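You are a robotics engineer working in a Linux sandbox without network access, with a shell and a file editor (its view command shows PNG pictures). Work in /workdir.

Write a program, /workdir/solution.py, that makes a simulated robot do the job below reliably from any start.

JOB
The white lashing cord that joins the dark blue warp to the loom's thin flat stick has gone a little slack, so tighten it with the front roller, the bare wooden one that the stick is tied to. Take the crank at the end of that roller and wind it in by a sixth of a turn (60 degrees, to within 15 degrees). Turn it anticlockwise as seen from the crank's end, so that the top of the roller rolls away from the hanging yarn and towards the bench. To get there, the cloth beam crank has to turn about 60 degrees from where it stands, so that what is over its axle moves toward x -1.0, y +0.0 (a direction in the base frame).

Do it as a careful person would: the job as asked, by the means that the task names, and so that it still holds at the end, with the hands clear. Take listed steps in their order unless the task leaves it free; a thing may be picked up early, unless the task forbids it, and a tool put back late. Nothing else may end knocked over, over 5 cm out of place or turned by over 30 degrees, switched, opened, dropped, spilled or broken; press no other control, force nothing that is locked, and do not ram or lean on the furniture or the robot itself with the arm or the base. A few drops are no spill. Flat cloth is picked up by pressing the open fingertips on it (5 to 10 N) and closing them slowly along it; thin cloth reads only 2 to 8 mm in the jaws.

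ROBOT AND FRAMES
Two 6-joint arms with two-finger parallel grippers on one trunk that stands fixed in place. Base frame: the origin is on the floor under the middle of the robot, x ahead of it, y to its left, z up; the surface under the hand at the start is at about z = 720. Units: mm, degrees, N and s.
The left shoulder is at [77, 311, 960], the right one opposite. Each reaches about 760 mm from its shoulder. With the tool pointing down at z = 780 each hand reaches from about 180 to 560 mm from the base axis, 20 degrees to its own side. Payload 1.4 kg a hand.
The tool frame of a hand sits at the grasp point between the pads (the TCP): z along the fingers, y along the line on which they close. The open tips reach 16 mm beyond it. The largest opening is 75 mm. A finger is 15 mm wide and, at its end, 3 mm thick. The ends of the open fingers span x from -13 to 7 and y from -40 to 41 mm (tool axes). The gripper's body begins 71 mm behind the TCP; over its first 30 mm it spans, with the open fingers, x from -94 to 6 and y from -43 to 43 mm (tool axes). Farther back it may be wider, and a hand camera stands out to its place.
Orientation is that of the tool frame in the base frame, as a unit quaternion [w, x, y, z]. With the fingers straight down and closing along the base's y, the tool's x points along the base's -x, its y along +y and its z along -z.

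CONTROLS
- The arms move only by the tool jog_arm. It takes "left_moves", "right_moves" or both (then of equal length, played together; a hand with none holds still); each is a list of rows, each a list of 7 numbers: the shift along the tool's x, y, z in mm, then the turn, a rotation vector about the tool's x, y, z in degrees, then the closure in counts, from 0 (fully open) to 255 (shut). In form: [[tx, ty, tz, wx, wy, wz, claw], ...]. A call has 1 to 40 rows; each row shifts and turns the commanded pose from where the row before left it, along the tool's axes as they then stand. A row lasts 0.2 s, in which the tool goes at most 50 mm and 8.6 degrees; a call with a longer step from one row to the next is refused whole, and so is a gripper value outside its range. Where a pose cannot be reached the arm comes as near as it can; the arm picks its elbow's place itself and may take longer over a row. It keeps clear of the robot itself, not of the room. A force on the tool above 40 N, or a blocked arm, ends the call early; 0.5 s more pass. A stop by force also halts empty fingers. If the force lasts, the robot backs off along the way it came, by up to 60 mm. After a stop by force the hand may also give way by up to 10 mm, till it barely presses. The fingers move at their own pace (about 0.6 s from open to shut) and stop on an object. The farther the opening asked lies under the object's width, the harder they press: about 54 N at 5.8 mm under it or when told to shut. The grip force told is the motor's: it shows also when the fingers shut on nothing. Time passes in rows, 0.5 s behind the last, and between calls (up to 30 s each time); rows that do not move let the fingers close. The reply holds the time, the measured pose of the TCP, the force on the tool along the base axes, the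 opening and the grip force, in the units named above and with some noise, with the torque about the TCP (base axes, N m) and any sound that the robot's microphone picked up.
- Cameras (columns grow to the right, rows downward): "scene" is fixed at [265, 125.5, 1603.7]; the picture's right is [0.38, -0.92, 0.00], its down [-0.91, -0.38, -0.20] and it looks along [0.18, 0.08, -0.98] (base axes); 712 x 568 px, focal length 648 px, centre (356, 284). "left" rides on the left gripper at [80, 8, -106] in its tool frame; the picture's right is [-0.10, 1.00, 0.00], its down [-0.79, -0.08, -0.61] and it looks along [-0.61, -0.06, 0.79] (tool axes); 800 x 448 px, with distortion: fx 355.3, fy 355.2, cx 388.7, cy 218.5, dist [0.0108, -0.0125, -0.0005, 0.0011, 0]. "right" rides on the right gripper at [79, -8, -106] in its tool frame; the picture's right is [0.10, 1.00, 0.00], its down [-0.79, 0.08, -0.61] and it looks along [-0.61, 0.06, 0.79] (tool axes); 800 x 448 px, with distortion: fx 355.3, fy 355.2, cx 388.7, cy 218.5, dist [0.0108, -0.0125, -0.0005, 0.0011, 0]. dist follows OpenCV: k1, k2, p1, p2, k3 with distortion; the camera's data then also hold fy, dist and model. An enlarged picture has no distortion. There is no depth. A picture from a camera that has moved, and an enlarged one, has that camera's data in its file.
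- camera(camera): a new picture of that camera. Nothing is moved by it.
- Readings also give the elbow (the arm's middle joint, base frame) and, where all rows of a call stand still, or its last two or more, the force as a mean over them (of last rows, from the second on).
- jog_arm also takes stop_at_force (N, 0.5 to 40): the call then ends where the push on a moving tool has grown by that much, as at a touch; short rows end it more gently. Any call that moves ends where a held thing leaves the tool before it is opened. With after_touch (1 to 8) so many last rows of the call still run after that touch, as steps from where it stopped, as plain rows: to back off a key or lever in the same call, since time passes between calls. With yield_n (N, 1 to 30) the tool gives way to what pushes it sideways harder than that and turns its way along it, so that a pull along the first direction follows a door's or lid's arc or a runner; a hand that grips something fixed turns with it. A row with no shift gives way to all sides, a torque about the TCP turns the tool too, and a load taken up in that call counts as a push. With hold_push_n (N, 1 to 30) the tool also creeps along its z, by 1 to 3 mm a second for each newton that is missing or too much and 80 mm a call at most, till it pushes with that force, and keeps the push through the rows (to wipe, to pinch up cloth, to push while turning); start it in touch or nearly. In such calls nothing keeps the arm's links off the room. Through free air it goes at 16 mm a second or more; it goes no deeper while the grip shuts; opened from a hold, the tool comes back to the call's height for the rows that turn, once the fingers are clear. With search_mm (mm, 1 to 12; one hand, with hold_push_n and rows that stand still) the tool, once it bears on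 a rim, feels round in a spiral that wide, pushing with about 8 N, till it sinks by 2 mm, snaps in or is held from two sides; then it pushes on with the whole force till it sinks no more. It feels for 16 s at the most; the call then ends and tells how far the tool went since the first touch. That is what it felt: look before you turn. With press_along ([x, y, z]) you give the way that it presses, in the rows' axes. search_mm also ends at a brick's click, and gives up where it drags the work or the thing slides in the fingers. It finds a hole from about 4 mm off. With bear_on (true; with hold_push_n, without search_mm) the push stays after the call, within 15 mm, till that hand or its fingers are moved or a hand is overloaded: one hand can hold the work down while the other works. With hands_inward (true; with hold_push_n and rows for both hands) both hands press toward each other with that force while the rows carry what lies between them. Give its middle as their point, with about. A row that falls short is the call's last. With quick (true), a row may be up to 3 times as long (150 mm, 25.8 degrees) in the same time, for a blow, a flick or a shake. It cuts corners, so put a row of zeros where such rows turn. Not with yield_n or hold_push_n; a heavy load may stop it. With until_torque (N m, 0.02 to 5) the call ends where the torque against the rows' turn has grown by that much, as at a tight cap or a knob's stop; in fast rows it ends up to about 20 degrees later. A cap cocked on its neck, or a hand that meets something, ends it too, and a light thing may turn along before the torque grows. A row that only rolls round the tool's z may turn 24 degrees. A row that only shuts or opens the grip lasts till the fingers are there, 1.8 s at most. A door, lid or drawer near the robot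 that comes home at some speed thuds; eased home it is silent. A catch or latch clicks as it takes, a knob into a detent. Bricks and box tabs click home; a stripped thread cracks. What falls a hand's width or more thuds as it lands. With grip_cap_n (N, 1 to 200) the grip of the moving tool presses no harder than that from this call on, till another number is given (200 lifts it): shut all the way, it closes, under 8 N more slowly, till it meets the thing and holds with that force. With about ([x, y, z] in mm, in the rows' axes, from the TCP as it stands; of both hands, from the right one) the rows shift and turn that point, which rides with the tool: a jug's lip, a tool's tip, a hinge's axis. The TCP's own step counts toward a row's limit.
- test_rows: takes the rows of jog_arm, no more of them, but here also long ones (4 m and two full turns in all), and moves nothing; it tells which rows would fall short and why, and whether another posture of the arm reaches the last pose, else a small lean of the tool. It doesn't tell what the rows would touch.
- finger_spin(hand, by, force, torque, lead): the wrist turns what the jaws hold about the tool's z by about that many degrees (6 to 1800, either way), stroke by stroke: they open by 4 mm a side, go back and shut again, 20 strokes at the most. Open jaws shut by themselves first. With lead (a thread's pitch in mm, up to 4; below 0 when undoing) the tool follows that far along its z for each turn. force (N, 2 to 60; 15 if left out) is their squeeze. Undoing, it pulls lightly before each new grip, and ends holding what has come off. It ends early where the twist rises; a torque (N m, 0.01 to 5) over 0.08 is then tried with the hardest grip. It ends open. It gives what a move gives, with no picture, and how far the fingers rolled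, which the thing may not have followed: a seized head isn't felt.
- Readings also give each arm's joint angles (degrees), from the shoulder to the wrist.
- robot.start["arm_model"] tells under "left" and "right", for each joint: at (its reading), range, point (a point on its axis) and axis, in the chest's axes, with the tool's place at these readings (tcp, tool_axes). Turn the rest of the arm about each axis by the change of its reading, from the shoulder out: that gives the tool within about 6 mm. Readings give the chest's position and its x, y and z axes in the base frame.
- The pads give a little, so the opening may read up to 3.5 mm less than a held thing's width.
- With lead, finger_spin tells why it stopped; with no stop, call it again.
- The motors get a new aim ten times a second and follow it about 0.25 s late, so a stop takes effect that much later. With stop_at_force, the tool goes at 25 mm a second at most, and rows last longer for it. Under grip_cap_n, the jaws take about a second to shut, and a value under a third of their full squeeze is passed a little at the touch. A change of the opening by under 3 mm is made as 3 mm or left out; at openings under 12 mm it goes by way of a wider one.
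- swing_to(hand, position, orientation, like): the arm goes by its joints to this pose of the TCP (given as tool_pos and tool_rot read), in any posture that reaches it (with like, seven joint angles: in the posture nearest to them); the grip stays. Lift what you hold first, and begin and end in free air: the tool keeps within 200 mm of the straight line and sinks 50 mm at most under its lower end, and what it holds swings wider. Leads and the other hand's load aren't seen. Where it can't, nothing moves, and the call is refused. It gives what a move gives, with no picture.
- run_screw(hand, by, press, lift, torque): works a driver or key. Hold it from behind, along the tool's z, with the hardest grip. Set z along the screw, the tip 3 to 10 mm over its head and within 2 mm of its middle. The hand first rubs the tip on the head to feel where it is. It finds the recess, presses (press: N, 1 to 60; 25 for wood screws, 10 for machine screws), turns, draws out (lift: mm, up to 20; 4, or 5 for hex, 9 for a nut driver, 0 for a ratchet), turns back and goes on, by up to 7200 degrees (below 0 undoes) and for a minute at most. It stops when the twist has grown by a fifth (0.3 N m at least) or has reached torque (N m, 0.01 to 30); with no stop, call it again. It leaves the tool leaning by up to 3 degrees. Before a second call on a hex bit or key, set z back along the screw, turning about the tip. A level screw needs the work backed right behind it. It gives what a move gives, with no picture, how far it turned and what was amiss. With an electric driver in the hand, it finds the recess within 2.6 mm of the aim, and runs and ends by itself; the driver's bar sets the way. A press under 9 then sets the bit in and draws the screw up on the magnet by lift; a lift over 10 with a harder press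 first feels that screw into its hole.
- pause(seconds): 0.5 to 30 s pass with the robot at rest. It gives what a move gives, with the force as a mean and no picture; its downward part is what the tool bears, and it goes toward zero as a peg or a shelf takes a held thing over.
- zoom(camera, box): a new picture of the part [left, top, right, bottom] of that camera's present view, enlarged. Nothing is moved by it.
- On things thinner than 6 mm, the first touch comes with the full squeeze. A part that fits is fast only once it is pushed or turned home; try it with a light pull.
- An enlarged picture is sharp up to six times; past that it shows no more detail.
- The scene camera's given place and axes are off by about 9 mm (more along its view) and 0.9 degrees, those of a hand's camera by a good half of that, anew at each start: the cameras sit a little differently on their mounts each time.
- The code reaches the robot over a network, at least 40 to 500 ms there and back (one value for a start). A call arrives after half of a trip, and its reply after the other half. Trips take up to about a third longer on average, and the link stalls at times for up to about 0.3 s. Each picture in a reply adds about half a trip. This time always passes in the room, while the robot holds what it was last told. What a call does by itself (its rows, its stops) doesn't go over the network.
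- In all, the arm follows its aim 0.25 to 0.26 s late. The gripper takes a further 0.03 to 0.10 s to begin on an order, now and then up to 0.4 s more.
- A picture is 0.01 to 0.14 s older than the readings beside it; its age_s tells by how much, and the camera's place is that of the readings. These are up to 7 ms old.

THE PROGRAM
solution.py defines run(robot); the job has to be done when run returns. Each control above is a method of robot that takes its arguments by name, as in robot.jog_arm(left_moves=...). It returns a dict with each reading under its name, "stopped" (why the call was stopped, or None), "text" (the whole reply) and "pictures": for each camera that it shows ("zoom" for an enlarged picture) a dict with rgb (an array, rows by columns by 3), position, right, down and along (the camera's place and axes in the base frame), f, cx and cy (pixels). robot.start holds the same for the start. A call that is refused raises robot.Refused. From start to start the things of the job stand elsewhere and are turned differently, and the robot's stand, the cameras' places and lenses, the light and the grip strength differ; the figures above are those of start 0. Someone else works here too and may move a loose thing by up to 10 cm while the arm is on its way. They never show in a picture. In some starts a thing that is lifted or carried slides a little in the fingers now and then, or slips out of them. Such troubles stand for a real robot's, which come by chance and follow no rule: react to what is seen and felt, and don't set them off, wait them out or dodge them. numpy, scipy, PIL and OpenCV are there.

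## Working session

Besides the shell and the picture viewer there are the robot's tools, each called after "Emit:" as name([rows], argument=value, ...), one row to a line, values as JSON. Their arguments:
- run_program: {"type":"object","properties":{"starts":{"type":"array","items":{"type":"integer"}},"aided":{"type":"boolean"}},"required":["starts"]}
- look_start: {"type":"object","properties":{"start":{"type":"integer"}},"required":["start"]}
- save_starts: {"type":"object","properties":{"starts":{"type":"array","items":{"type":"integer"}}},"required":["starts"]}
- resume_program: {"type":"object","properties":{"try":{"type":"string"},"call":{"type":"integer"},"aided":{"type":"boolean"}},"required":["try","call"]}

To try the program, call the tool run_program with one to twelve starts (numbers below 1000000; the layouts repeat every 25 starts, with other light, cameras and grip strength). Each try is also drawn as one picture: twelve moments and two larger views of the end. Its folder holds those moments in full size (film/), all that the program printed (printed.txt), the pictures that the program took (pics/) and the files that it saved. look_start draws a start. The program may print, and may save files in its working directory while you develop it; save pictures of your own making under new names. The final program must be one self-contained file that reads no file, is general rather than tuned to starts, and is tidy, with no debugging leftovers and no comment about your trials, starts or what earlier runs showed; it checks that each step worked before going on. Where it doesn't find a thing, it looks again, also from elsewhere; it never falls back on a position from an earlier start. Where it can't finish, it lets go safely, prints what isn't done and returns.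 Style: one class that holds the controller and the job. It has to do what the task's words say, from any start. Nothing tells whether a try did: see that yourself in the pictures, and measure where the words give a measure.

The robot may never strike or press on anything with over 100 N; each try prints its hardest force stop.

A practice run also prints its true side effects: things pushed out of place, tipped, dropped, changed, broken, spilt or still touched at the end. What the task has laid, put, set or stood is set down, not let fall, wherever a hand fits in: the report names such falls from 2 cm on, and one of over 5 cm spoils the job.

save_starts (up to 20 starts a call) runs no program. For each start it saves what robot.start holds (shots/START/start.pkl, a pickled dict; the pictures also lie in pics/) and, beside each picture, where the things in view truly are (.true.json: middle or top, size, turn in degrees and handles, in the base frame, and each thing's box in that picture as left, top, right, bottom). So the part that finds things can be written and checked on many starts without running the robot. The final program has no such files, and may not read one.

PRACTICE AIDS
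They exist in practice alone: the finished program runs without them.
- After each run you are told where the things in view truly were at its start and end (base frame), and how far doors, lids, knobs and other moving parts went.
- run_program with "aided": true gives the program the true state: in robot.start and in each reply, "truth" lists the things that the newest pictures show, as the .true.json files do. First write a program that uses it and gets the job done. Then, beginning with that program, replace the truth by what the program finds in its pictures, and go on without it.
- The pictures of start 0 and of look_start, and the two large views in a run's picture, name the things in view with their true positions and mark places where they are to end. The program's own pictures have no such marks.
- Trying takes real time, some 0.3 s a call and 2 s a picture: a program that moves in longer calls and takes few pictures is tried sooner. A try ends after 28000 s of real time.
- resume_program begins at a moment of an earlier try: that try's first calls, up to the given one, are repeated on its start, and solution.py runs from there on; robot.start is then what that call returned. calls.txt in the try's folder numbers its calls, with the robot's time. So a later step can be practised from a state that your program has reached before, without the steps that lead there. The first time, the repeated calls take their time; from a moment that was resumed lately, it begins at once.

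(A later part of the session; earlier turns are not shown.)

View /workdir/w/crops.png

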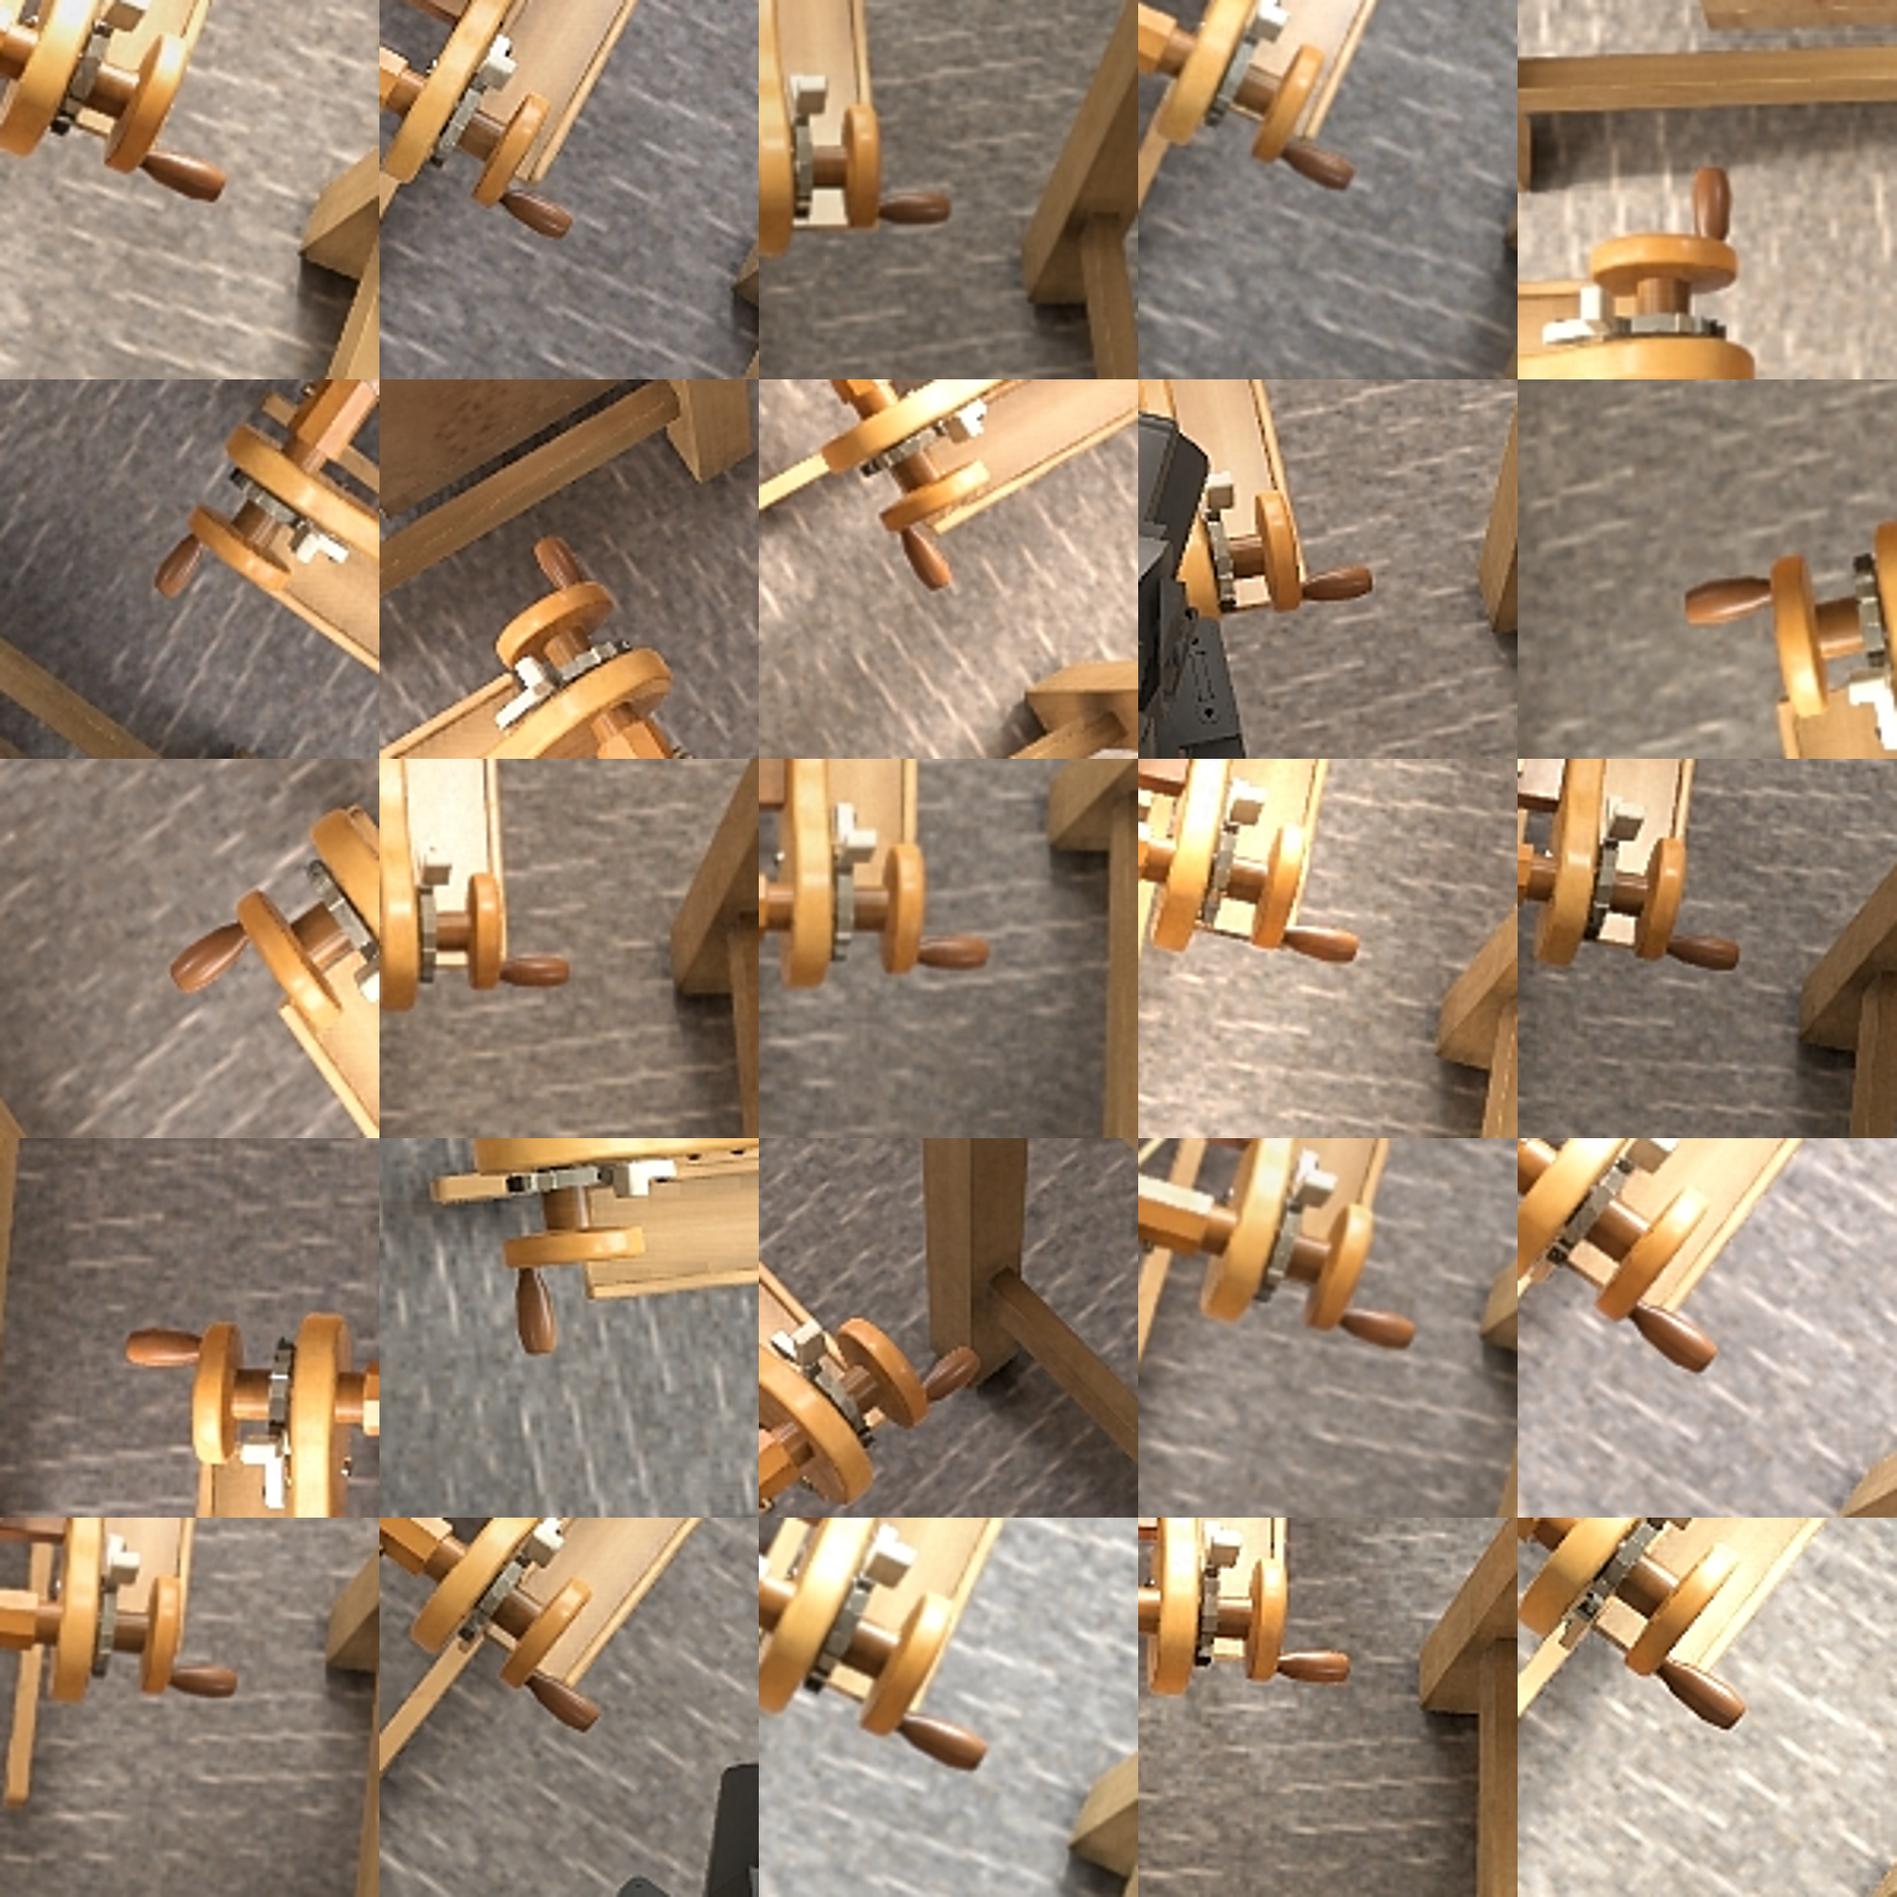

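```bash
cd /workdir; cat > w/kin.py <<'EOF'
import numpy as np, pickle
from scipy.spatial.transform import Rotation as Rot
from scipy.optimize import least_squares
def fk(m,q,chest=np.array([0,0,960.])):
    R=np.eye(3);t=np.zeros(3);pts=[]
    for a,p,q0,qi in zip(m['axis'],m['point'],m['at'],q):
        a=np.array(a);p=np.array(p)
        pts.append(R@p+t+chest)
        if np.linalg.norm(a)<.5: continue
        Ri=Rot.from_rotvec(a/np.linalg.norm(a)*np.radians(qi-q0)).as_matrix()
        t=R@(p-Ri@p)+t;R=R@Ri
    return R@np.array(m['tcp'])+t+chest,R@np.array(m['tool_axes']).T,pts
def ik(m,p,R,q0=None):
    idx=[0,1,3,4,5,6];rg=np.array(m['range'])[idx]
    q0=np.array(m['at'] if q0 is None else q0,float)
    def res(x):
        q=np.zeros(7);q[idx]=x
        pp,RR,_=fk(m,q)
        return np.r_[pp-p,200*Rot.from_matrix(RR@R.T).as_rotvec()]
    s=least_squares(res,np.clip(q0[idx],rg[:,0]+.1,rg[:,1]-.1),bounds=(rg[:,0],rg[:,1]))
    q=np.zeros(7);q[idx]=s.x
    return q,np.linalg.norm(s.fun)
def frame(dip,lean,side=1):
    # dip: below level in the x-z plane; lean: toward +y; side=1: camera toward -y
    d,l=np.radians([dip,lean])
    u=np.array([np.cos(d),0,-np.sin(d)]);a=np.array([0,1.,0])
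    z=np.cos(l)*u+np.sin(l)*a
    x=side*(np.sin(l)*u-np.cos(l)*a)
    return np.c_[x,np.cross(z,x),z]
if __name__=='__main__':
    m=pickle.load(open('shots/0/start.pkl','rb'))['arm_model']['right']
    np.set_printoptions(precision=0,suppress=True,linewidth=200)
    for p in ([619,-70,653],[650,-20,638],[700,-20,636]):
      for side in (1,-1):
        print(p,side)
        for lean in (0,10,20,30,40):
            o=[]
            for dip in (20,30,35,40,45,50,60,70):
                q,e=ik(m,np.array(p,float),frame(dip,lean,side),[25,80,0,40,0,90,0])
                o.append(f'{dip}:e{e:.0f} el{q[3]:.0f} r{q[6]:.0f}')
            print('  lean',lean,' | '.join(o))
EOF
python3 w/kin.py
```

```text
[619, -70, 653] 1
  lean 0 20:e0 el70 r-77 | 30:e0 el70 r-72 | 35:e0 el69 r-70 | 40:e0 el66 r-68 | 45:e0 el62 r-66 | 50:e0 el57 r-65 | 60:e0 el37 r-64 | 70:e13 el14 r-64
  lean 10 20:e0 el78 r-79 | 30:e0 el79 r-75 | 35:e0 el78 r-73 | 40:e0 el76 r-71 | 45:e0 el73 r-69 | 50:e0 el68 r-68 | 60:e0 el55 r-67 | 70:e0 el23 r-66
  lean 20 20:e0 el83 r-81 | 30:e0 el84 r-77 | 35:e0 el84 r-75 | 40:e0 el82 r-73 | 45:e0 el79 r-72 | 50:e0 el75 r-71 | 60:e0 el64 r-69 | 70:e0 el44 r-68
  lean 30 20:e0 el85 r-82 | 30:e0 el87 r-78 | 35:e0 el86 r-77 | 40:e0 el85 r-75 | 45:e0 el83 r-74 | 50:e0 el79 r-73 | 60:e0 el69 r-71 | 70:e0 el53 r-70
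  lean 40 20:e0 el85 r-83 | 30:e0 el87 r-79 | 35:e0 el86 r-78 | 40:e0 el85 r-76 | 45:e0 el83 r-75 | 50:e0 el80 r-74 | 60:e0 el71 r-72 | 70:e0 el56 r-71
[619, -70, 653] -1
  lean 0 20:e0 el85 r99 | 30:e0 el87 r103 | 35:e0 el86 r104 | 40:e0 el84 r105 | 45:e0 el81 r107 | 50:e0 el77 r107 | 60:e0 el65 r109 | 70:e0 el44 r109
  lean 10 20:e0 el85 r97 | 30:e0 el87 r100 | 35:e0 el86 r101 | 40:e0 el84 r103 | 45:e0 el82 r104 | 50:e0 el78 r104 | 60:e0 el67 r106 | 70:e0 el50 r106
  lean 20 20:e0 el82 r96 | 30:e0 el84 r98 | 35:e0 el84 r99 | 40:e0 el82 r100 | 45:e0 el80 r101 | 50:e0 el77 r102 | 60:e0 el67 r103 | 70:e0 el51 r104
  lean 30 20:e0 el77 r95 | 30:e0 el79 r97 | 35:e0 el78 r98 | 40:e0 el77 r99 | 45:e0 el75 r100 | 50:e0 el72 r100 | 60:e0 el63 r102 | 70:e0 el48 r102
  lean 40 20:e0 el68 r94 | 30:e0 el70 r96 | 35:e0 el70 r97 | 40:e0 el69 r98 | 45:e0 el67 r99 | 50:e0 el65 r99 | 60:e0 el56 r100 | 70:e0 el41 r101
[650, -20, 638] 1
  lean 0 20:e0 el30 r-76 | 30:e0 el31 r-70 | 35:e0 el26 r-68 | 40:e2 el14 r-66 | 45:e8 el14 r-65 | 50:e15 el14 r-64 | 60:e31 el14 r-64 | 70:e49 el14 r-64
  lean 10 20:e0 el49 r-78 | 30:e0 el51 r-73 | 35:e0 el49 r-71 | 40:e0 el45 r-69 | 45:e0 el39 r-67 | 50:e0 el26 r-66 | 60:e15 el14 r-65 | 70:e35 el14 r-64
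  lean 20 20:e0 el58 r-80 | 30:e0 el60 r-75 | 35:e0 el59 r-73 | 40:e0 el57 r-71 | 45:e0 el52 r-70 | 50:e0 el46 r-68 | 60:e2 el14 r-66 | 70:e23 el14 r-65
  lean 30 20:e0 el62 r-81 | 30:e0 el65 r-76 | 35:e0 el64 r-75 | 40:e0 el62 r-73 | 45:e0 el59 r-71 | 50:e0 el54 r-70 | 60:e0 el35 r-68 | 70:e14 el14 r-66
  lean 40 20:e0 el63 r-81 | 30:e0 el65 r-77 | 35:e0 el65 r-76 | 40:e0 el63 r-74 | 45:e0 el61 r-72 | 50:e0 el56 r-71 | 60:e0 el42 r-69 | 70:e8 el14 r-66
[650, -20, 638] -1
  lean 0 20:e0 el63 r101 | 30:e0 el64 r105 | 35:e0 el63 r107 | 40:e0 el60 r108 | 45:e0 el55 r109 | 50:e0 el49 r111 | 60:e1 el14 r112 | 70:e23 el14 r113
  lean 10 20:e0 el64 r99 | 30:e0 el65 r102 | 35:e0 el64 r104 | 40:e0 el62 r105 | 45:e0 el58 r106 | 50:e0 el53 r107 | 60:e0 el33 r109 | 70:e16 el14 r111
  lean 20 20:e0 el61 r97 | 30:e0 el63 r100 | 35:e0 el62 r102 | 40:e0 el60 r103 | 45:e0 el57 r104 | 50:e0 el52 r105 | 60:e0 el34 r107 | 70:e13 el14 r109
  lean 30 20:e0 el54 r96 | 30:e0 el56 r99 | 35:e0 el56 r101 | 40:e0 el54 r102 | 45:e0 el51 r103 | 50:e0 el46 r104 | 60:e0 el27 r105 | 70:e14 el14 r108
  lean 40 20:e0 el41 r96 | 30:e0 el44 r99 | 35:e0 el44 r100 | 40:e0 el42 r101 | 45:e0 el38 r102 | 50:e0 el33 r103 | 60:e5 el14 r105 | 70:e19 el14 r109
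[700, -20, 636] 1
  lean 0 20:e28 el14 r-77 | 30:e28 el14 r-73 | 35:e30 el14 r-72 | 40:e34 el14 r-71 | 45:e40 el14 r-70 | 50:e46 el14 r-69 | 60:e62 el14 r-68 | 70:e80 el14 r-67
  lean 10 20:e13 el14 r-79 | 30:e11 el14 r-75 | 35:e14 el14 r-73 | 40:e18 el14 r-72 | 45:e24 el14 r-71 | 50:e31 el14 r-70 | 60:e48 el14 r-68 | 70:e67 el14 r-67
  lean 20 20:e1 el14 r-80 | 30:e0 el22 r-76 | 35:e1 el14 r-74 | 40:e6 el14 r-73 | 45:e12 el14 r-72 | 50:e19 el14 r-70 | 60:e36 el14 r-68 | 70:e56 el14 r-67
  lean 30 20:e0 el31 r-81 | 30:e0 el35 r-78 | 35:e0 el32 r-76 | 40:e0 el24 r-74 | 45:e4 el14 r-73 | 50:e11 el14 r-71 | 60:e28 el14 r-69 | 70:e48 el14 r-66
  lean 40 20:e0 el32 r-82 | 30:e0 el36 r-78 | 35:e0 el34 r-77 | 40:e0 el28 r-75 | 45:e2 el14 r-74 | 50:e8 el14 r-72 | 60:e24 el14 r-69 | 70:e43 el14 r-65
[700, -20, 636] -1
  lean 0 20:e0 el32 r99 | 30:e0 el34 r103 | 35:e0 el29 r105 | 40:e1 el14 r106 | 45:e8 el14 r108 | 50:e17 el14 r108 | 60:e35 el14 r110 | 70:e56 el14 r111
  lean 10 20:e0 el33 r98 | 30:e0 el36 r101 | 35:e0 el32 r103 | 40:e0 el23 r104 | 45:e5 el14 r105 | 50:e13 el14 r106 | 60:e31 el14 r109 | 70:e51 el14 r111
  lean 20 20:e0 el22 r97 | 30:e0 el28 r100 | 35:e0 el23 r101 | 40:e2 el14 r102 | 45:e8 el14 r103 | 50:e14 el14 r105 | 60:e30 el14 r108 | 70:e49 el14 r111
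  lean 30 20:e10 el16 r96 | 30:e8 el14 r99 | 35:e9 el14 r100 | 40:e12 el14 r101 | 45:e16 el14 r103 | 50:e21 el14 r104 | 60:e34 el14 r108 | 70:e50 el14 r111
  lean 40 20:e24 el16 r95 | 30:e23 el14 r98 | 35:e23 el14 r100 | 40:e25 el14 r101 | 45:e28 el14 r103 | 50:e32 el14 r105 | 60:e42 el14 r109 | 70:e55 el14 r113
```

```bash
cd /workdir; cat > w/base.py <<'EOF'
import numpy as np, pickle
from scipy.spatial.transform import Rotation as Rot
np.set_printoptions(precision=1,suppress=True,linewidth=200)
def frame(dip,lean,side=1):
    d,l=np.radians([dip,lean])
    u=np.array([np.cos(d),0,-np.sin(d)]);a=np.array([0,1.,0])
    z=np.cos(l)*u+np.sin(l)*a
    x=side*(np.sin(l)*u-np.cos(l)*a)
    return np.c_[x,np.cross(z,x),z]
def pose(r):
    w,x,y,z=r['right_tool_rot']
    return np.array(r['right_tool_pos'],float),Rot.from_quat([x,y,z,w]).as_matrix()
def crank(r):
    for t in r.get('truth',[]) if isinstance(r.get('truth',[]),list) else r['truth'].get('things',[]):
        if 'crank' in t['name']: return t
def pawl(r):
    for t in r.get('truth',[]) if isinstance(r.get('truth',[]),list) else r['truth'].get('things',[]):
        if 'pawl' in t['name']: return t
def proj(c,p):
    d=np.array(p)-c['position'];z=d@c['along']
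    return np.array([c['cx']+c['f']*(d@c['right'])/z,c['cy']+c['f']*(d@c['down'])/z])
class Arm:
    def __init__(s,robot):
        s.robot=robot;s.r=robot.start;s.p,s.R=pose(s.r);s.claw=0;s.log=[]
    def rows(s,p,R,step=25,turn=6,n=1):
        rv=Rot.from_matrix(s.R.T@R).as_rotvec()
        n=int(max(n,np.ceil(np.linalg.norm(p-s.p)/step),np.ceil(np.degrees(np.linalg.norm(rv))/turn)))
        out=[];d=(p-s.p)/n;Rc=s.R
        for i in range(n):
            out.append([*map(float,Rc.T@d),*map(float,np.degrees(rv)/n),s.claw])
            Rc=Rc@Rot.from_rotvec(rv/n).as_matrix()
        s.p,s.R=np.array(p,float),R
        return out
    def go(s,p,R,tag='',step=25,turn=6,n=1,**kw):
        rows=s.rows(np.array(p,float),R,step,turn,n)
        s.r=s.robot.jog_arm(right_moves=rows,**kw);s.show(tag);return s.r
    def show(s,tag):
        r=s.r;p,R=pose(r)
        c=crank(r);w=pawl(r)
        print(tag,'t',r['time_s'],'cmd',s.p,'err',p-s.p,'rot',np.degrees(Rot.from_matrix(R@s.R.T).as_rotvec()),'F',r['right_ft_force'],'gap',r['right_finger_gap'],r['right_grip_force'],'stop',r['stopped'],'now',c and c['now'],w and w['now'],'pics',list(r.get('pictures',{})), {k:v for k,v in r.items() if 'sound' in k or 'hear' in k})
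    def keep(s,tag,r):
        s.log.append((tag,r));pickle.dump(s.log,open('log.pkl','wb'));return r
EOF
cat w/base.py > solution.py; cat >> solution.py <<'EOF'
def run(robot):
    a=Arm(robot)
    t=crank(robot.start);h=np.array(t['handles'][0]);print(t)
    c=robot.start['pictures']['scene'];u,v=proj(c,h+[15,20,8])
    z=a.keep('zoom',robot.zoom(camera='scene',box=[int(u-55),int(v-45),int(u+55),int(v+45)]))
    print(z['text']);print({k:(v if k!='rgb' else v.shape) for k,v in z['pictures']['zoom'].items()})
    R=frame(40,30,1)
    a.go(h-R[:,2]*160+[0,0,40],R,'far');print(a.r['text'])
    a.keep('far',robot.camera(camera='right'))
    a.go(a.p,R,'still')
    a.go(h-R[:,2]*100,R,'mid')
    a.keep('mid',robot.camera(camera='right'))
    a.go(h-R[:,2]*50,R,'near')
    a.keep('near',robot.camera(camera='right'))
    z=a.keep('nearz',robot.zoom(camera='right',box=[250,50,550,300]))
    print({k:(v if k!='rgb' else v.shape) for k,v in z['pictures']['zoom'].items()})
    a.keep('scene',robot.camera(camera='scene'))
    a.go(h-R[:,2]*160+[0,0,60],R,'far')
    R=frame(40,10,0.0001); R=frame(40,10,1)@Rot.from_rotvec([0,0,np.pi/2]).as_matrix()
    if R[2,0]>0: R=frame(40,10,1)@Rot.from_rotvec([0,0,-np.pi/2]).as_matrix()
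    a.go(h-R[:,2]*160+[0,0,80],R,'roll0')
    a.keep('roll0',robot.camera(camera='right'))
    R=frame(40,10,-1)
    a.go(h-R[:,2]*160+[0,0,40],R,'far-')
    a.keep('far-',robot.camera(camera='right'))
    a.go(h-R[:,2]*50,R,'near-')
    a.keep('near-',robot.camera(camera='right'))
    a.keep('scene',robot.camera(camera='scene'))
EOF
```

```text
(no output)
```

Emit:
run_program(starts=[0], aided=true)

```text
start 0: the program ran to its end; ended at 25 s after 18 calls; force stops 0; side effects: none; picture: runs/004_start0/film.png
truly, at the start (base frame, mm): cloth beam crank middle [640.0, 372.0, 665.0], turned to -60.0 degrees (shut 0.0, open 360.0); threading hook middle [490.0, -339.0, 724.0], turned -78.0 degrees; apron tie middle [660.0, 477.0, 669.0]; apron tie middle [659.0, 640.0, 669.0]; cloth beam pawl middle [669.0, 41.0, 692.0], turned to 1.7 degrees (shut 0.0, open 100.0); long wound shuttle middle [415.0, -538.0, 727.0], turned -89.0 degrees
truly, at the end (base frame, mm): cloth beam crank middle [640.0, 372.0, 665.0], turned to -60.0 degrees (shut 0.0, open 360.0); cloth beam pawl middle [669.0, 41.0, 692.0], turned to 1.7 degrees (shut 0.0, open 100.0); apron tie middle [663.0, 122.0, 668.0]; threading hook middle [490.0, -339.0, 724.0], turned -78.0 degrees; knot tail middle [801.0, 171.0, 626.0]; apron tie middle [661.0, 276.0, 668.0]; knot tail middle [809.0, 192.0, 628.0]; lashing cord middle [619.0, 278.0, 589.0]; knot tail middle [809.0, 225.0, 611.0]; cone of yarn middle [845.0, -298.0, 805.0], turned 70.0 degrees; apron tie middle [660.0, 477.0, 669.0]; apron tie middle [659.0, 640.0, 669.0]
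truly, parts that move: cloth beam crank turns from 0 (shut) to 360 (open) degrees: -60 at the start, -60 to -60 on the way, -60 at the end; cloth beam pawl turns from 0 (shut) to 100 (open) degrees: 1.7 at the start, 1.7 to 1.7 on the way, 1.7 at the end
ivot': [640.0, 400.0, 665.0], 'now': -60.0, 'shut_open': [0.0, 360.0]}
6.31 times; it has an f, cx and cy of its own
{'position': array([ 265. ,  125.5, 1603.7]), 'right': array([ 0.4, -0.9,  0. ]), 'down': array([-0.9, -0.4, -0.2]), 'along': array([ 0.2,  0.1, -1. ]), 'f': 4091.9, 'cx': -710.6, 'cy': 700.5, 'age_s': 0.064, 'rgb': (568, 712, 3)}
far t 5.1 cmd [ 512.9 -100.   782.1] err [-1.   1.8  2.6] rot [ 0.   0.1 -0.3] F [-1.7, -0.7, 1.1] gap 75.0 0.2 stop None now -60.0 1.7 pics [] {}
time_s: 5.1
left_tool_pos: [338.5, 518.1, 900.1]
left_tool_rot: [-0.002, -0.001, 1.0, 0.004]
left_ft_force: [-0.6, -0.2, -0.2]
left_torque: [0.03, 0.0, -0.01]
left_finger_gap: 75.0
left_grip_force: 0.0
left_joint angles: [-33.9, 27.6, 0.0, 88.4, 63.8, 90.5, -33.8]
left_elbow: [178.0, 378.8, 1194.0]
right_tool_pos: [511.9, -98.2, 784.7]
right_tool_rot: [-0.454, 0.695, -0.544, 0.123]
right_ft_force: [-1.7, -0.7, 1.1]
right_torque: [0.01, 0.04, -0.1]
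right_finger_gap: 75.0
right_grip_force: 0.2
right_joint angles: [25.9, 40.4, 0.0, 127.8, -43.9, 81.0, -73.2]
right_elbow: [232.0, -216.8, 1161.1]
right joints allow a turn about the tool's z of: [190.0, -40.0]
chest position: [0.2, -0.0, 960.0]
chest axes: [[1.0, 0.0, 0.0], [0.0, 1.0, 0.0], [0.0, 0.0, 1.0]]
still t 6.5 cmd [ 512.9 -100.   782.1] err [-1.1  1.8  2.5] rot [ 0.1  0.2 -0.4] F [-0.4, -0.7, 2.0] gap 75.0 0.0 stop None now -60.0 1.7 pics [] {}
mid t 8.1 cmd [552.7 -70.  708.7] err [3.3 0.  7. ] rot [ 0.5 -0.7  0.2] F [-2.7, -1.9, 5.6] gap 75.0 0.0 stop None now -60.0 1.7 pics [] {}
near t 9.9 cmd [585.8 -45.  680.8] err [ 7.2 -0.5 13.2] rot [ 0.3 -1.7 -0.3] F [-4.2, -2.6, 5.8] gap 75.0 0.1 stop None now -60.0 1.7 pics [] {}
{'position': array([ 556.6, -167.1,  732.2]), 'right': array([-0.6, -0.1, -0.8]), 'down': array([-0.8,  0.4,  0.5]), 'along': array([ 0.3,  0.9, -0.3]), 'f': 637.5, 'cx': 380.1, 'cy': 301.7, 'age_s': 0.046, 'rgb': (448, 800, 3)}
far t 13.3 cmd [ 512.9 -100.   802.1] err [ 1.   3.  -1.6] rot [ 0.2 -0.1 -0.2] F [1.8, 1.2, -3.7] gap 75.0 0.0 stop None now -60.0 1.7 pics [] {}
roll0 t 17.3 cmd [498.3 -47.8 834.3] err [-3.  -1.4 -9.1] rot [-0.8  0.6  0.2] F [0.0, -1.0, -3.1] gap 75.0 0.0 stop None now -60.0 1.7 pics [] {}
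far- t 21.7 cmd [498.3 -47.8 794.3] err [1.7 1.4 5.1] rot [-0.1 -0.5  0.3] F [0.8, 0.0, 2.6] gap 75.0 0.0 stop None now -60.0 1.7 pics [] {}
near- t 24.1 cmd [581.3 -28.7 684.7] err [2.1 2.6 5.1] rot [ 0.5 -0.7 -0.1] F [-6.7, -1.4, 5.2] gap 75.0 0.1 stop None now -60.0 1.7 pics [] {}
```

```bash
cd /workdir; ls -R runs/004_start0; cat runs/004_start0/calls.txt | cut -c1-200; head -c 600 runs/004_start0/printed.txt; cat runs/004_start0/pics/*zoom.json
```

```text
runs/004_start0:
calls.txt
film
film.png
log.pkl
pics
printed.txt
solution.py

runs/004_start0/film:
00_0s.png
01_5s.png
02_5s.png
03_10s.png
04_11s.png
05_11s.png
06_17s.png
07_17s.png
08_24s.png
09_25s.png
10_25s.png
11_25s.png

runs/004_start0/pics:
000_left.json
000_left.png
000_right.json
000_right.png
000_scene.json
000_scene.png
001_zoom.json
001_zoom.png
004_right.json
004_right.png
007_right.json
007_right.png
009_right.json
009_right.png
011_zoom.json
011_zoom.png
012_scene.json
012_scene.png
016_right.json
016_right.png
018_right.json
018_right.png
021_right.json
021_right.png
022_scene.json
022_scene.png
1 0.2 s zoom
2 5.1 s jog_arm
3 5.4 s camera
4 6.5 s jog_arm
5 8.1 s jog_arm
6 8.3 s camera
7 9.9 s jog_arm
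8 10.1 s camera
9 10.6 s zoom
10 11.0 s camera
11 13.3 s jog_arm
12 17.3 s jog_arm
13 17.6 s camera
14 21.7 s jog_arm
15 22.0 s camera
16 24.1 s jog_arm
17 24.4 s camera
18 24.8 s camera
{'name': 'cloth beam crank', 'centre': [640.0, 372.0, 665.0], 'handles': [[619.0, -20.0, 653.0]], 'moves': 'turns', 'axis': [0.0, -1.0, 0.0], 'pivot': [640.0, 400.0, 665.0], 'now': -60.0, 'shut_open': [0.0, 360.0]}
6.31 times; it has an f, cx and cy of its own
{'position': array([ 265. ,  125.5, 1603.7]), 'right': array([ 0.4, -0.9,  0. ]), 'down': array([-0.9, -0.4, -0.2]), 'along': array([ 0.2,  0.1, -1. ]), 'f': 4091.9, 'cx': -710.6, 'cy': 700.5, 'age_s': 0.064, 'rgb': (568, 712, 3)}
far t 5.1 cmd [ 512.9 -100.   782.1] err [-1.   1.8  2.6] rot [ 0.   0.1 -0.3] F [-1.7, -0.7, 1.1] gap 75.0 {"position": [265.0, 125.5, 1603.7], "right": [0.3834, -0.9236, 0.0], "down": [-0.9052, -0.3758, -0.1983], "along": [0.1832, 0.076, -0.9801], "f": 4091.9, "cx": -710.6, "cy": 700.5, "age_s": 0.064}{"position": [556.6, -167.1, 732.2], "right": [-0.5764, -0.0752, -0.8136], "down": [-0.7711, 0.3796, 0.5112], "along": [0.2704, 0.9221, -0.2769], "f": 637.5, "cx": 380.1, "cy": 301.7, "age_s": 0.046}
```

View /workdir/runs/004_start0/film.png

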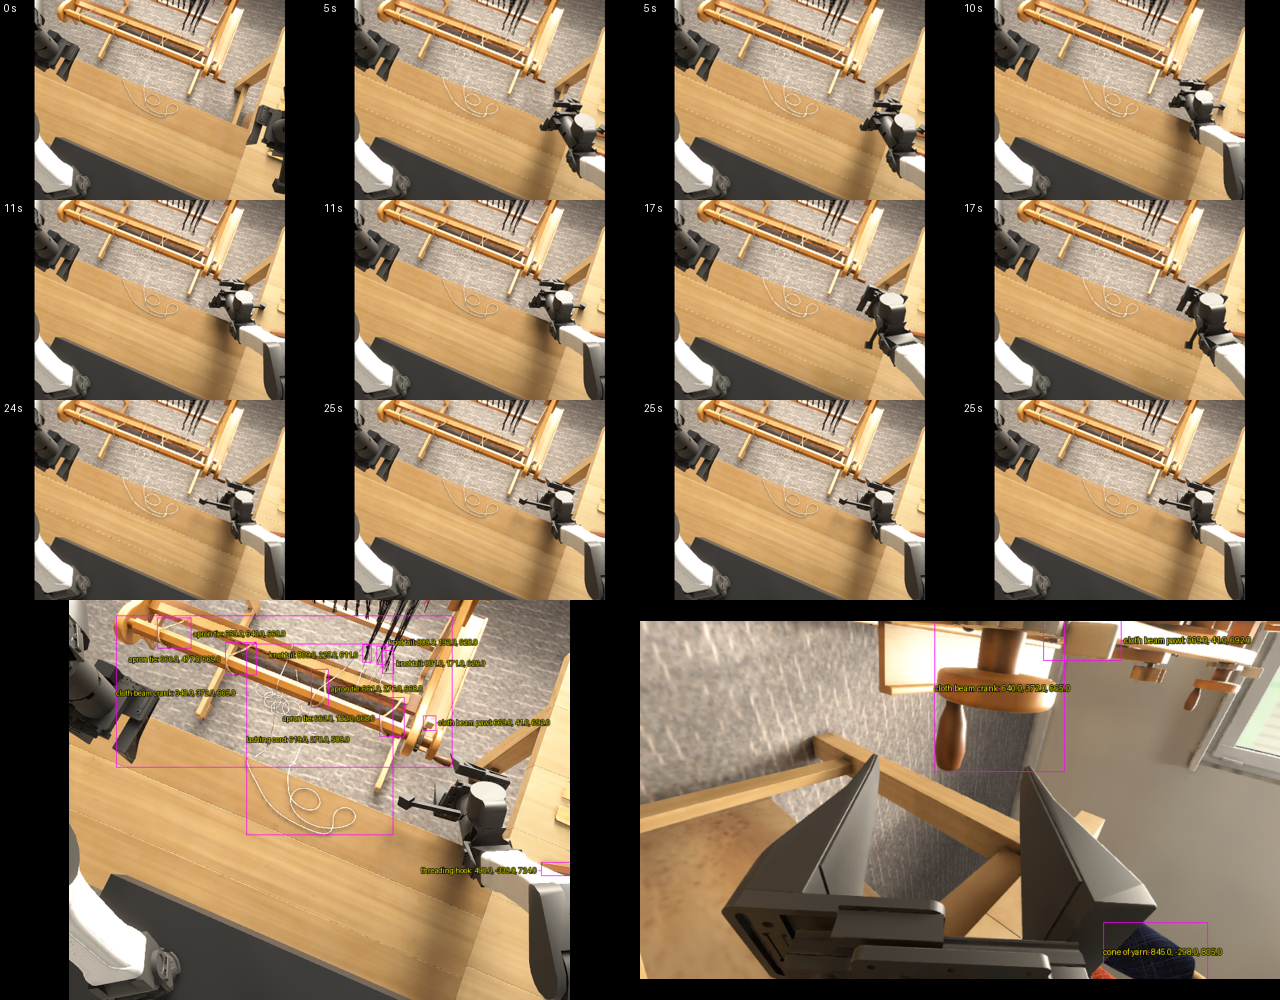

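```bash
cd /workdir; cat > w/mont.py <<'EOF'
import sys
from PIL import Image
out,cols=sys.argv[1],int(sys.argv[2]);ims=[Image.open(f).convert('RGB') for f in sys.argv[3:]]
W=max(i.width for i in ims);H=max(i.height for i in ims);rows=(len(ims)+cols-1)//cols
M=Image.new('RGB',(W*cols,H*rows))
for k,i in enumerate(ims): M.paste(i,((k%cols)*W,(k//cols)*H))
if M.width>1900: M=M.resize((1900,M.height*1900//M.width),Image.LANCZOS)
M.save(out)
EOF
P=runs/004_start0/pics; python3 w/mont.py w/a.png 2 $P/004_right.png $P/007_right.png $P/009_right.png $P/011_zoom.png $P/016_right.png $P/018_right.png
```

```text
(no output)
```

View /workdir/w/a.png

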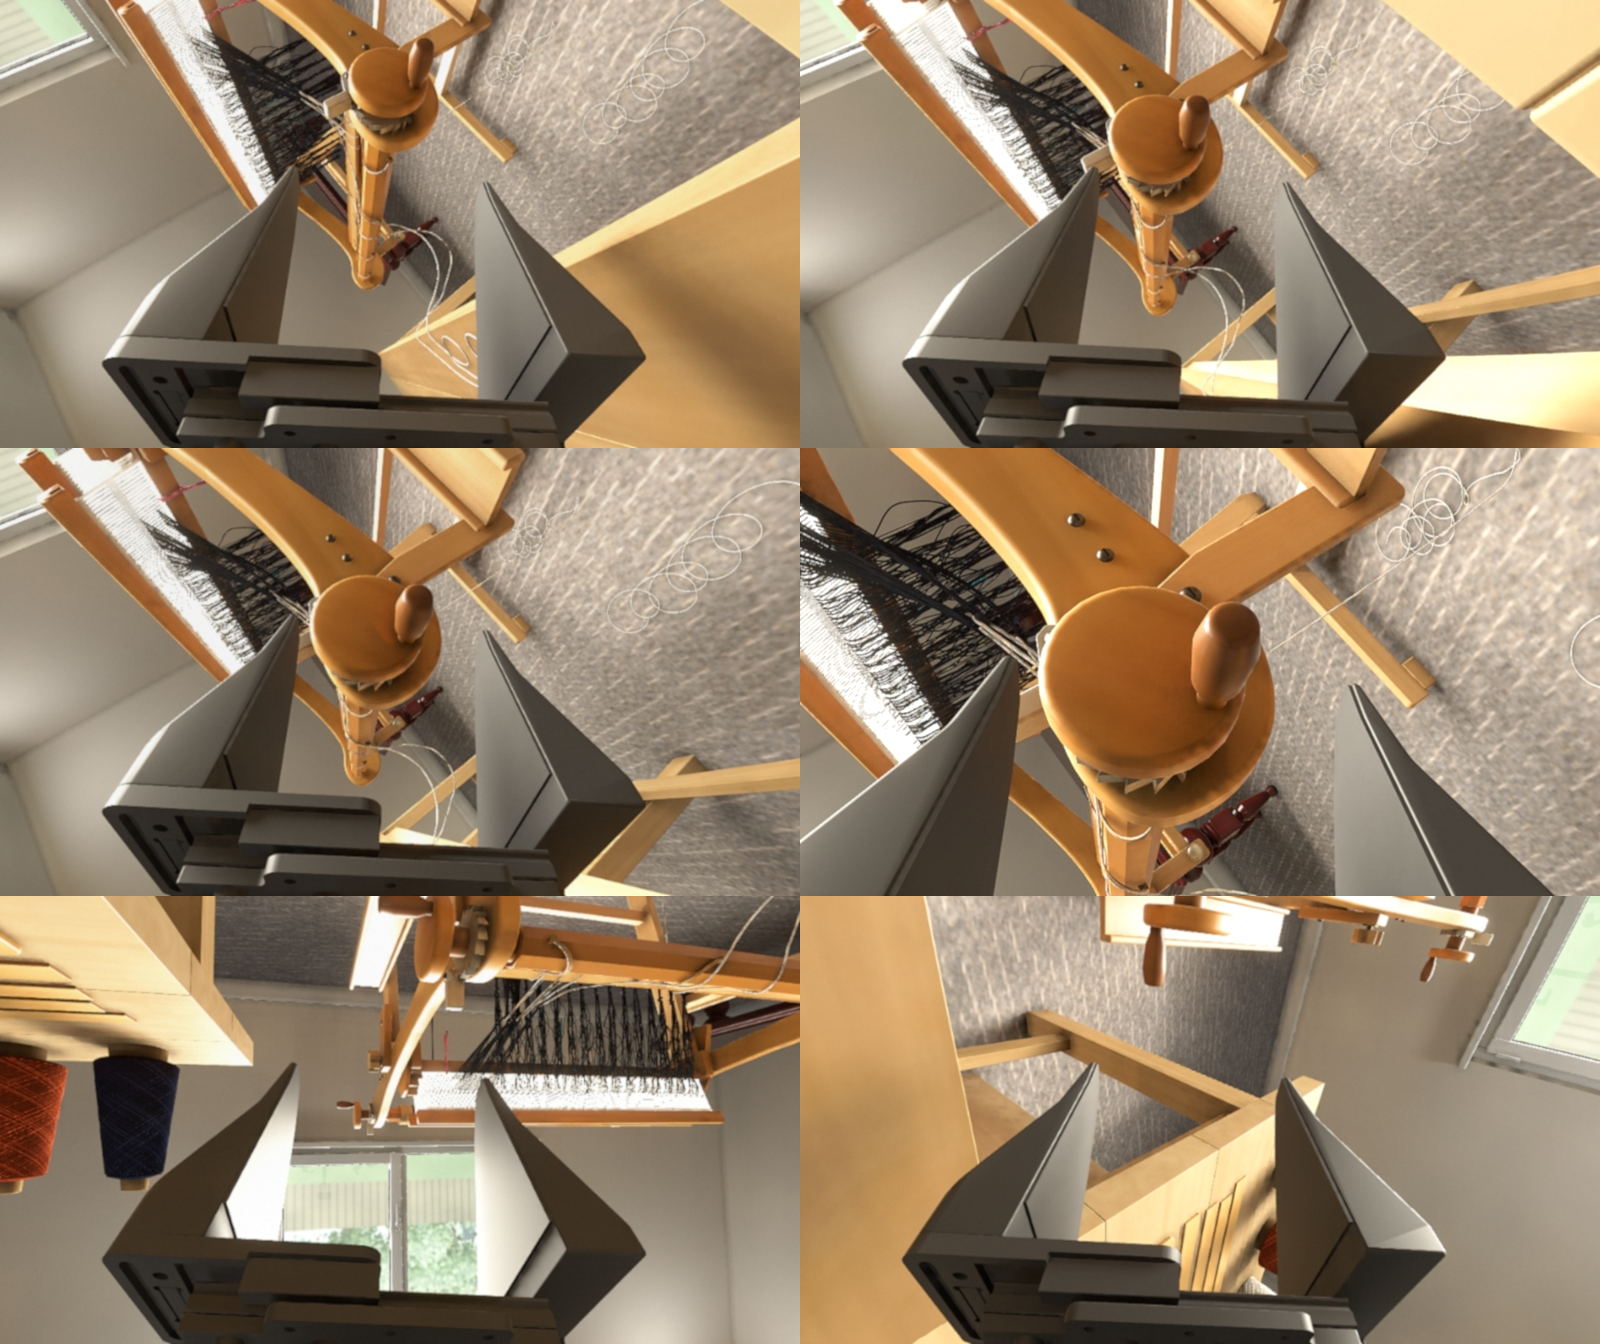

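View /workdir/runs/004_start0/pics/001_zoom.png

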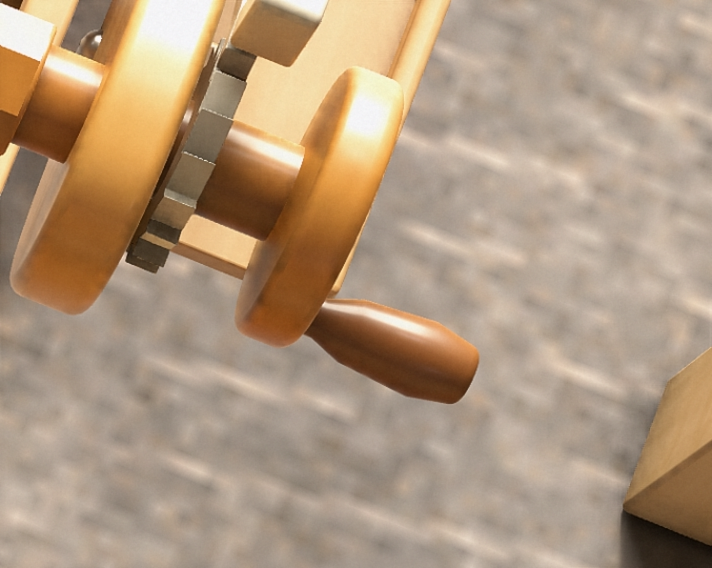

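```bash
cd /workdir; cat >> w/base.py <<'EOF'
    def settle(s,p,R,tag,n=4,gain=.8,tol=1.5):
        for i in range(n):
            e=p-pose(s.r)[0]
            if np.linalg.norm(e)<tol: break
            s.go(s.p+gain*e,R,tag,step=8)
    def grip(s,claw,tag='grip',n=3,**kw):
        s.claw=claw
        s.r=s.robot.jog_arm(right_moves=[[0,0,0,0,0,0,claw]]*n,**kw);s.show(tag);return s.r
def snap(a,tag,h=None):
    r=a.keep(tag,a.robot.camera(camera='right'));print('   ',tag,crank(r) and crank(r)['now'],pawl(r) and pawl(r)['now'])
    if h is not None:
        c=a.robot.start['pictures']['scene'];u,v=proj(c,h+[15,10,0])
        a.keep(tag+'z',a.robot.zoom(camera='scene',box=[int(u-70),int(v-56),int(u+70),int(v+56)]))
EOF
cat w/base.py > solution.py; cat >> solution.py <<'EOF'
def run(robot):
    a=Arm(robot)
    t=crank(robot.start);h=np.array(t['handles'][0]);piv=np.array(t['pivot']);piv[1]=h[1]
    R=frame(38,8,-1)
    h=h+[0,-4,0];piv[1]=h[1]
    a.go(h-R[:,2]*160+[0,0,40],R,'far')
    a.claw=90
    a.go(h-R[:,2]*60,R,'near');a.settle(h-R[:,2]*50,R,'set')
    snap(a,'near',h)
    a.go(a.p+R[:,2]*25,R,'in',step=8);a.settle(h-R[:,2]*25,R,'set')
    snap(a,'near2',h)
    a.go(a.p+R[:,2]*25,R,'in',step=8);a.settle(h,R,'set')
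    snap(a,'in',h)
    a.grip(255,grip_cap_n=20,n=6);print(a.r['text'])
    snap(a,'held',h)
    p0=pose(a.r)[0]
    for k in range(14):
        now=crank(a.r)['now'] if crank(a.r) else -60
        if now>3: break
        th=np.radians(270+now+5);tan=np.array([-np.sin(th),0,np.cos(th)])
        a.go(a.p+tan*5,R,'wind',n=2)
        print('      moved',pose(a.r)[0]-p0,[l for l in a.r['text'].split('\n') if not l.startswith(('left','right_','chest','time','right j'))])
        if k%3==2: snap(a,'w%d'%k,h)
    snap(a,'wound',h)
    a.grip(90)
    snap(a,'open',h)
    a.go(a.p-R[:,2]*90,R,'out',step=10)
    snap(a,'out',h)
EOF
```

```text
(no output)
```

Emit:
run_program(starts=[0], aided=true)

```text
start 0: the program ran to its end; ended at 41 s after 36 calls; force stops 0; side effects: none; picture: runs/005_start0/film.png
truly, at the start (base frame, mm): cloth beam crank middle [640.0, 372.0, 665.0], turned to -60.0 degrees (shut 0.0, open 360.0); threading hook middle [490.0, -339.0, 724.0], turned -78.0 degrees; apron tie middle [660.0, 477.0, 669.0]; apron tie middle [659.0, 640.0, 669.0]; cloth beam pawl middle [669.0, 41.0, 692.0], turned to 1.7 degrees (shut 0.0, open 100.0); long wound shuttle middle [415.0, -538.0, 727.0], turned -89.0 degrees
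truly, at the end (base frame, mm): cloth beam crank middle [640.0, 372.0, 665.0], turned to -2.1 degrees (shut 0.0, open 360.0); cloth beam pawl middle [669.0, 41.0, 692.0], turned to -0.0 degrees (shut 0.0, open 100.0); apron tie middle [662.0, 114.0, 666.0]; threading hook middle [490.0, -339.0, 724.0], turned -78.0 degrees; knot tail middle [799.0, 170.0, 629.0]; knot tail middle [807.0, 192.0, 631.0]; lashing cord middle [619.0, 278.0, 589.0]; apron tie middle [660.0, 282.0, 666.0]; knot tail middle [808.0, 224.0, 613.0]; cone of yarn middle [845.0, -298.0, 805.0], turned 70.0 degrees; apron tie middle [658.0, 470.0, 666.0]; apron tie middle [657.0, 632.0, 667.0]
truly, parts that move: cloth beam crank turns from 0 (shut) to 360 (open) degrees: -60 at the start, -60 to 3.6 on the way, -2.1 at the end; cloth beam pawl turns from 0 (shut) to 100 (open) degrees: 1.7 at the start, -0 to 6.7 on the way, -0 at the end
-0.03, 0.02, 0.02]
left_finger_gap: 75.0
left_grip_force: 0.0
left_joint angles: [-33.9, 27.6, 0.0, 88.4, 63.8, 90.5, -33.8]
left_elbow: [178.0, 378.8, 1194.0]
right_tool_pos: [622.6, -23.9, 655.5]
right_tool_rot: [0.269, 0.611, 0.648, 0.365]
right_ft_force: [-2.0, -0.9, 2.4]
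right_mean force: [-2.68, -1.06, 2.79]
right_torque: [0.05, -0.13, -0.05]
right_finger_gap: 17.7
right_grip_force: 15.8
right_joint angles: [25.6, 80.9, 0.0, 78.4, -32.3, 102.4, 106.1]
right_elbow: [313.0, -178.1, 1001.8]
right joints allow a turn about the tool's z of: [10.0, -230.0]
chest position: [0.2, -0.0, 960.0]
chest axes: [[1.0, 0.0, 0.0], [0.0, 1.0, 0.0], [0.0, 0.0, 1.0]]
    held -60.0 1.7
wind t 21.1 cmd [621.5 -26.2 642.3] err [ 2.   2.  12.2] rot [ 0.8 -1.3  0. ] F [-8.3, -2.2, 5.1] gap 17.7 16.5 stop None now -58.1 2.8 pics [] {}
      moved [ 0.9 -0.3 -1. ] []
wind t 22.8 cmd [624.5 -26.2 638.3] err [ 2.7  2.4 11.4] rot [ 0.7 -1.2 -0. ] F [-10.1, -4.4, 8.3] gap 17.4 16.2 stop None now -47.6 6.7 pics [] {}
      moved [ 4.6  0.1 -5.8] []
wind t 24.0 cmd [628.2 -26.2 634.9] err [ 3.2  2.1 11.8] rot [ 0.8 -1.2 -0.1] F [-4.9, -1.0, 3.1] gap 17.4 15.7 stop None now -38.6 1.1 pics [] {}
      moved [ 8.8 -0.2 -8.8] []
    w2 -38.6 1.1
wind t 26.0 cmd [632.3 -26.2 632.1] err [ 3.3  2.2 11.2] rot [ 0.6 -1.2 -0.2] F [-11.6, -5.3, 9.5] gap 17.1 16.6 stop None now -29.7 5.3 pics [] {}
      moved [ 13.   -0.1 -12.2] []
wind t 27.8 cmd [636.9 -26.2 630. ] err [ 4.2  2.2 11.3] rot [ 0.5 -0.9 -0.2] F [-8.2, -3.2, 2.8] gap 17.1 16.5 stop None now -19.5 -0.0 pics [] {}
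      moved [ 18.5  -0.1 -14.2] []
wind t 29.4 cmd [641.7 -26.2 628.8] err [ 2.5  3.3 10.6] rot [ 0.4 -0.9 -0.3] F [-6.3, -3.3, 6.8] gap 16.8 16.3 stop None now -12.1 3.3 pics [] {}
      moved [ 21.6   1.  -16.1] []
    w5 -12.1 3.3
wind t 32.0 cmd [646.7 -26.2 628.1] err [ 2.6  2.  10.1] rot [ 0.5 -0.9 -0.2] F [-8.9, -3.5, 6.4] gap 16.8 16.0 stop None now -3.9 6.3 pics [] {}
      moved [ 26.7  -0.3 -17.3] []
wind t 33.1 cmd [651.7 -26.2 628.2] err [1.3 2.8 8.9] rot [ 0.3 -0.8 -0. ] F [-9.8, -4.3, 7.3] gap 16.5 15.8 stop None now 3.5 0.1 pics [] {}
      moved [ 30.4   0.5 -18.4] []
    wound 3.5 0.1
grip t 36.0 cmd [651.7 -26.2 628.2] err [1.6 2.9 9.7] rot [ 0.4 -0.9 -0.1] F [-1.7, -1.1, 1.6] gap 48.6 0.0 stop None now 3.6 0.1 pics [] {}
    open 3.6 0.1
out t 39.6 cmd [581.4 -38.7 683.1] err [ -3.9  -3.1 -11.1] rot [-0.5  1.2  0.3] F [3.6, 1.5, -3.6] gap 48.6 0.1 stop None now -2.1 -0.0 pics [] {}
    out -2.1 -0.0
```

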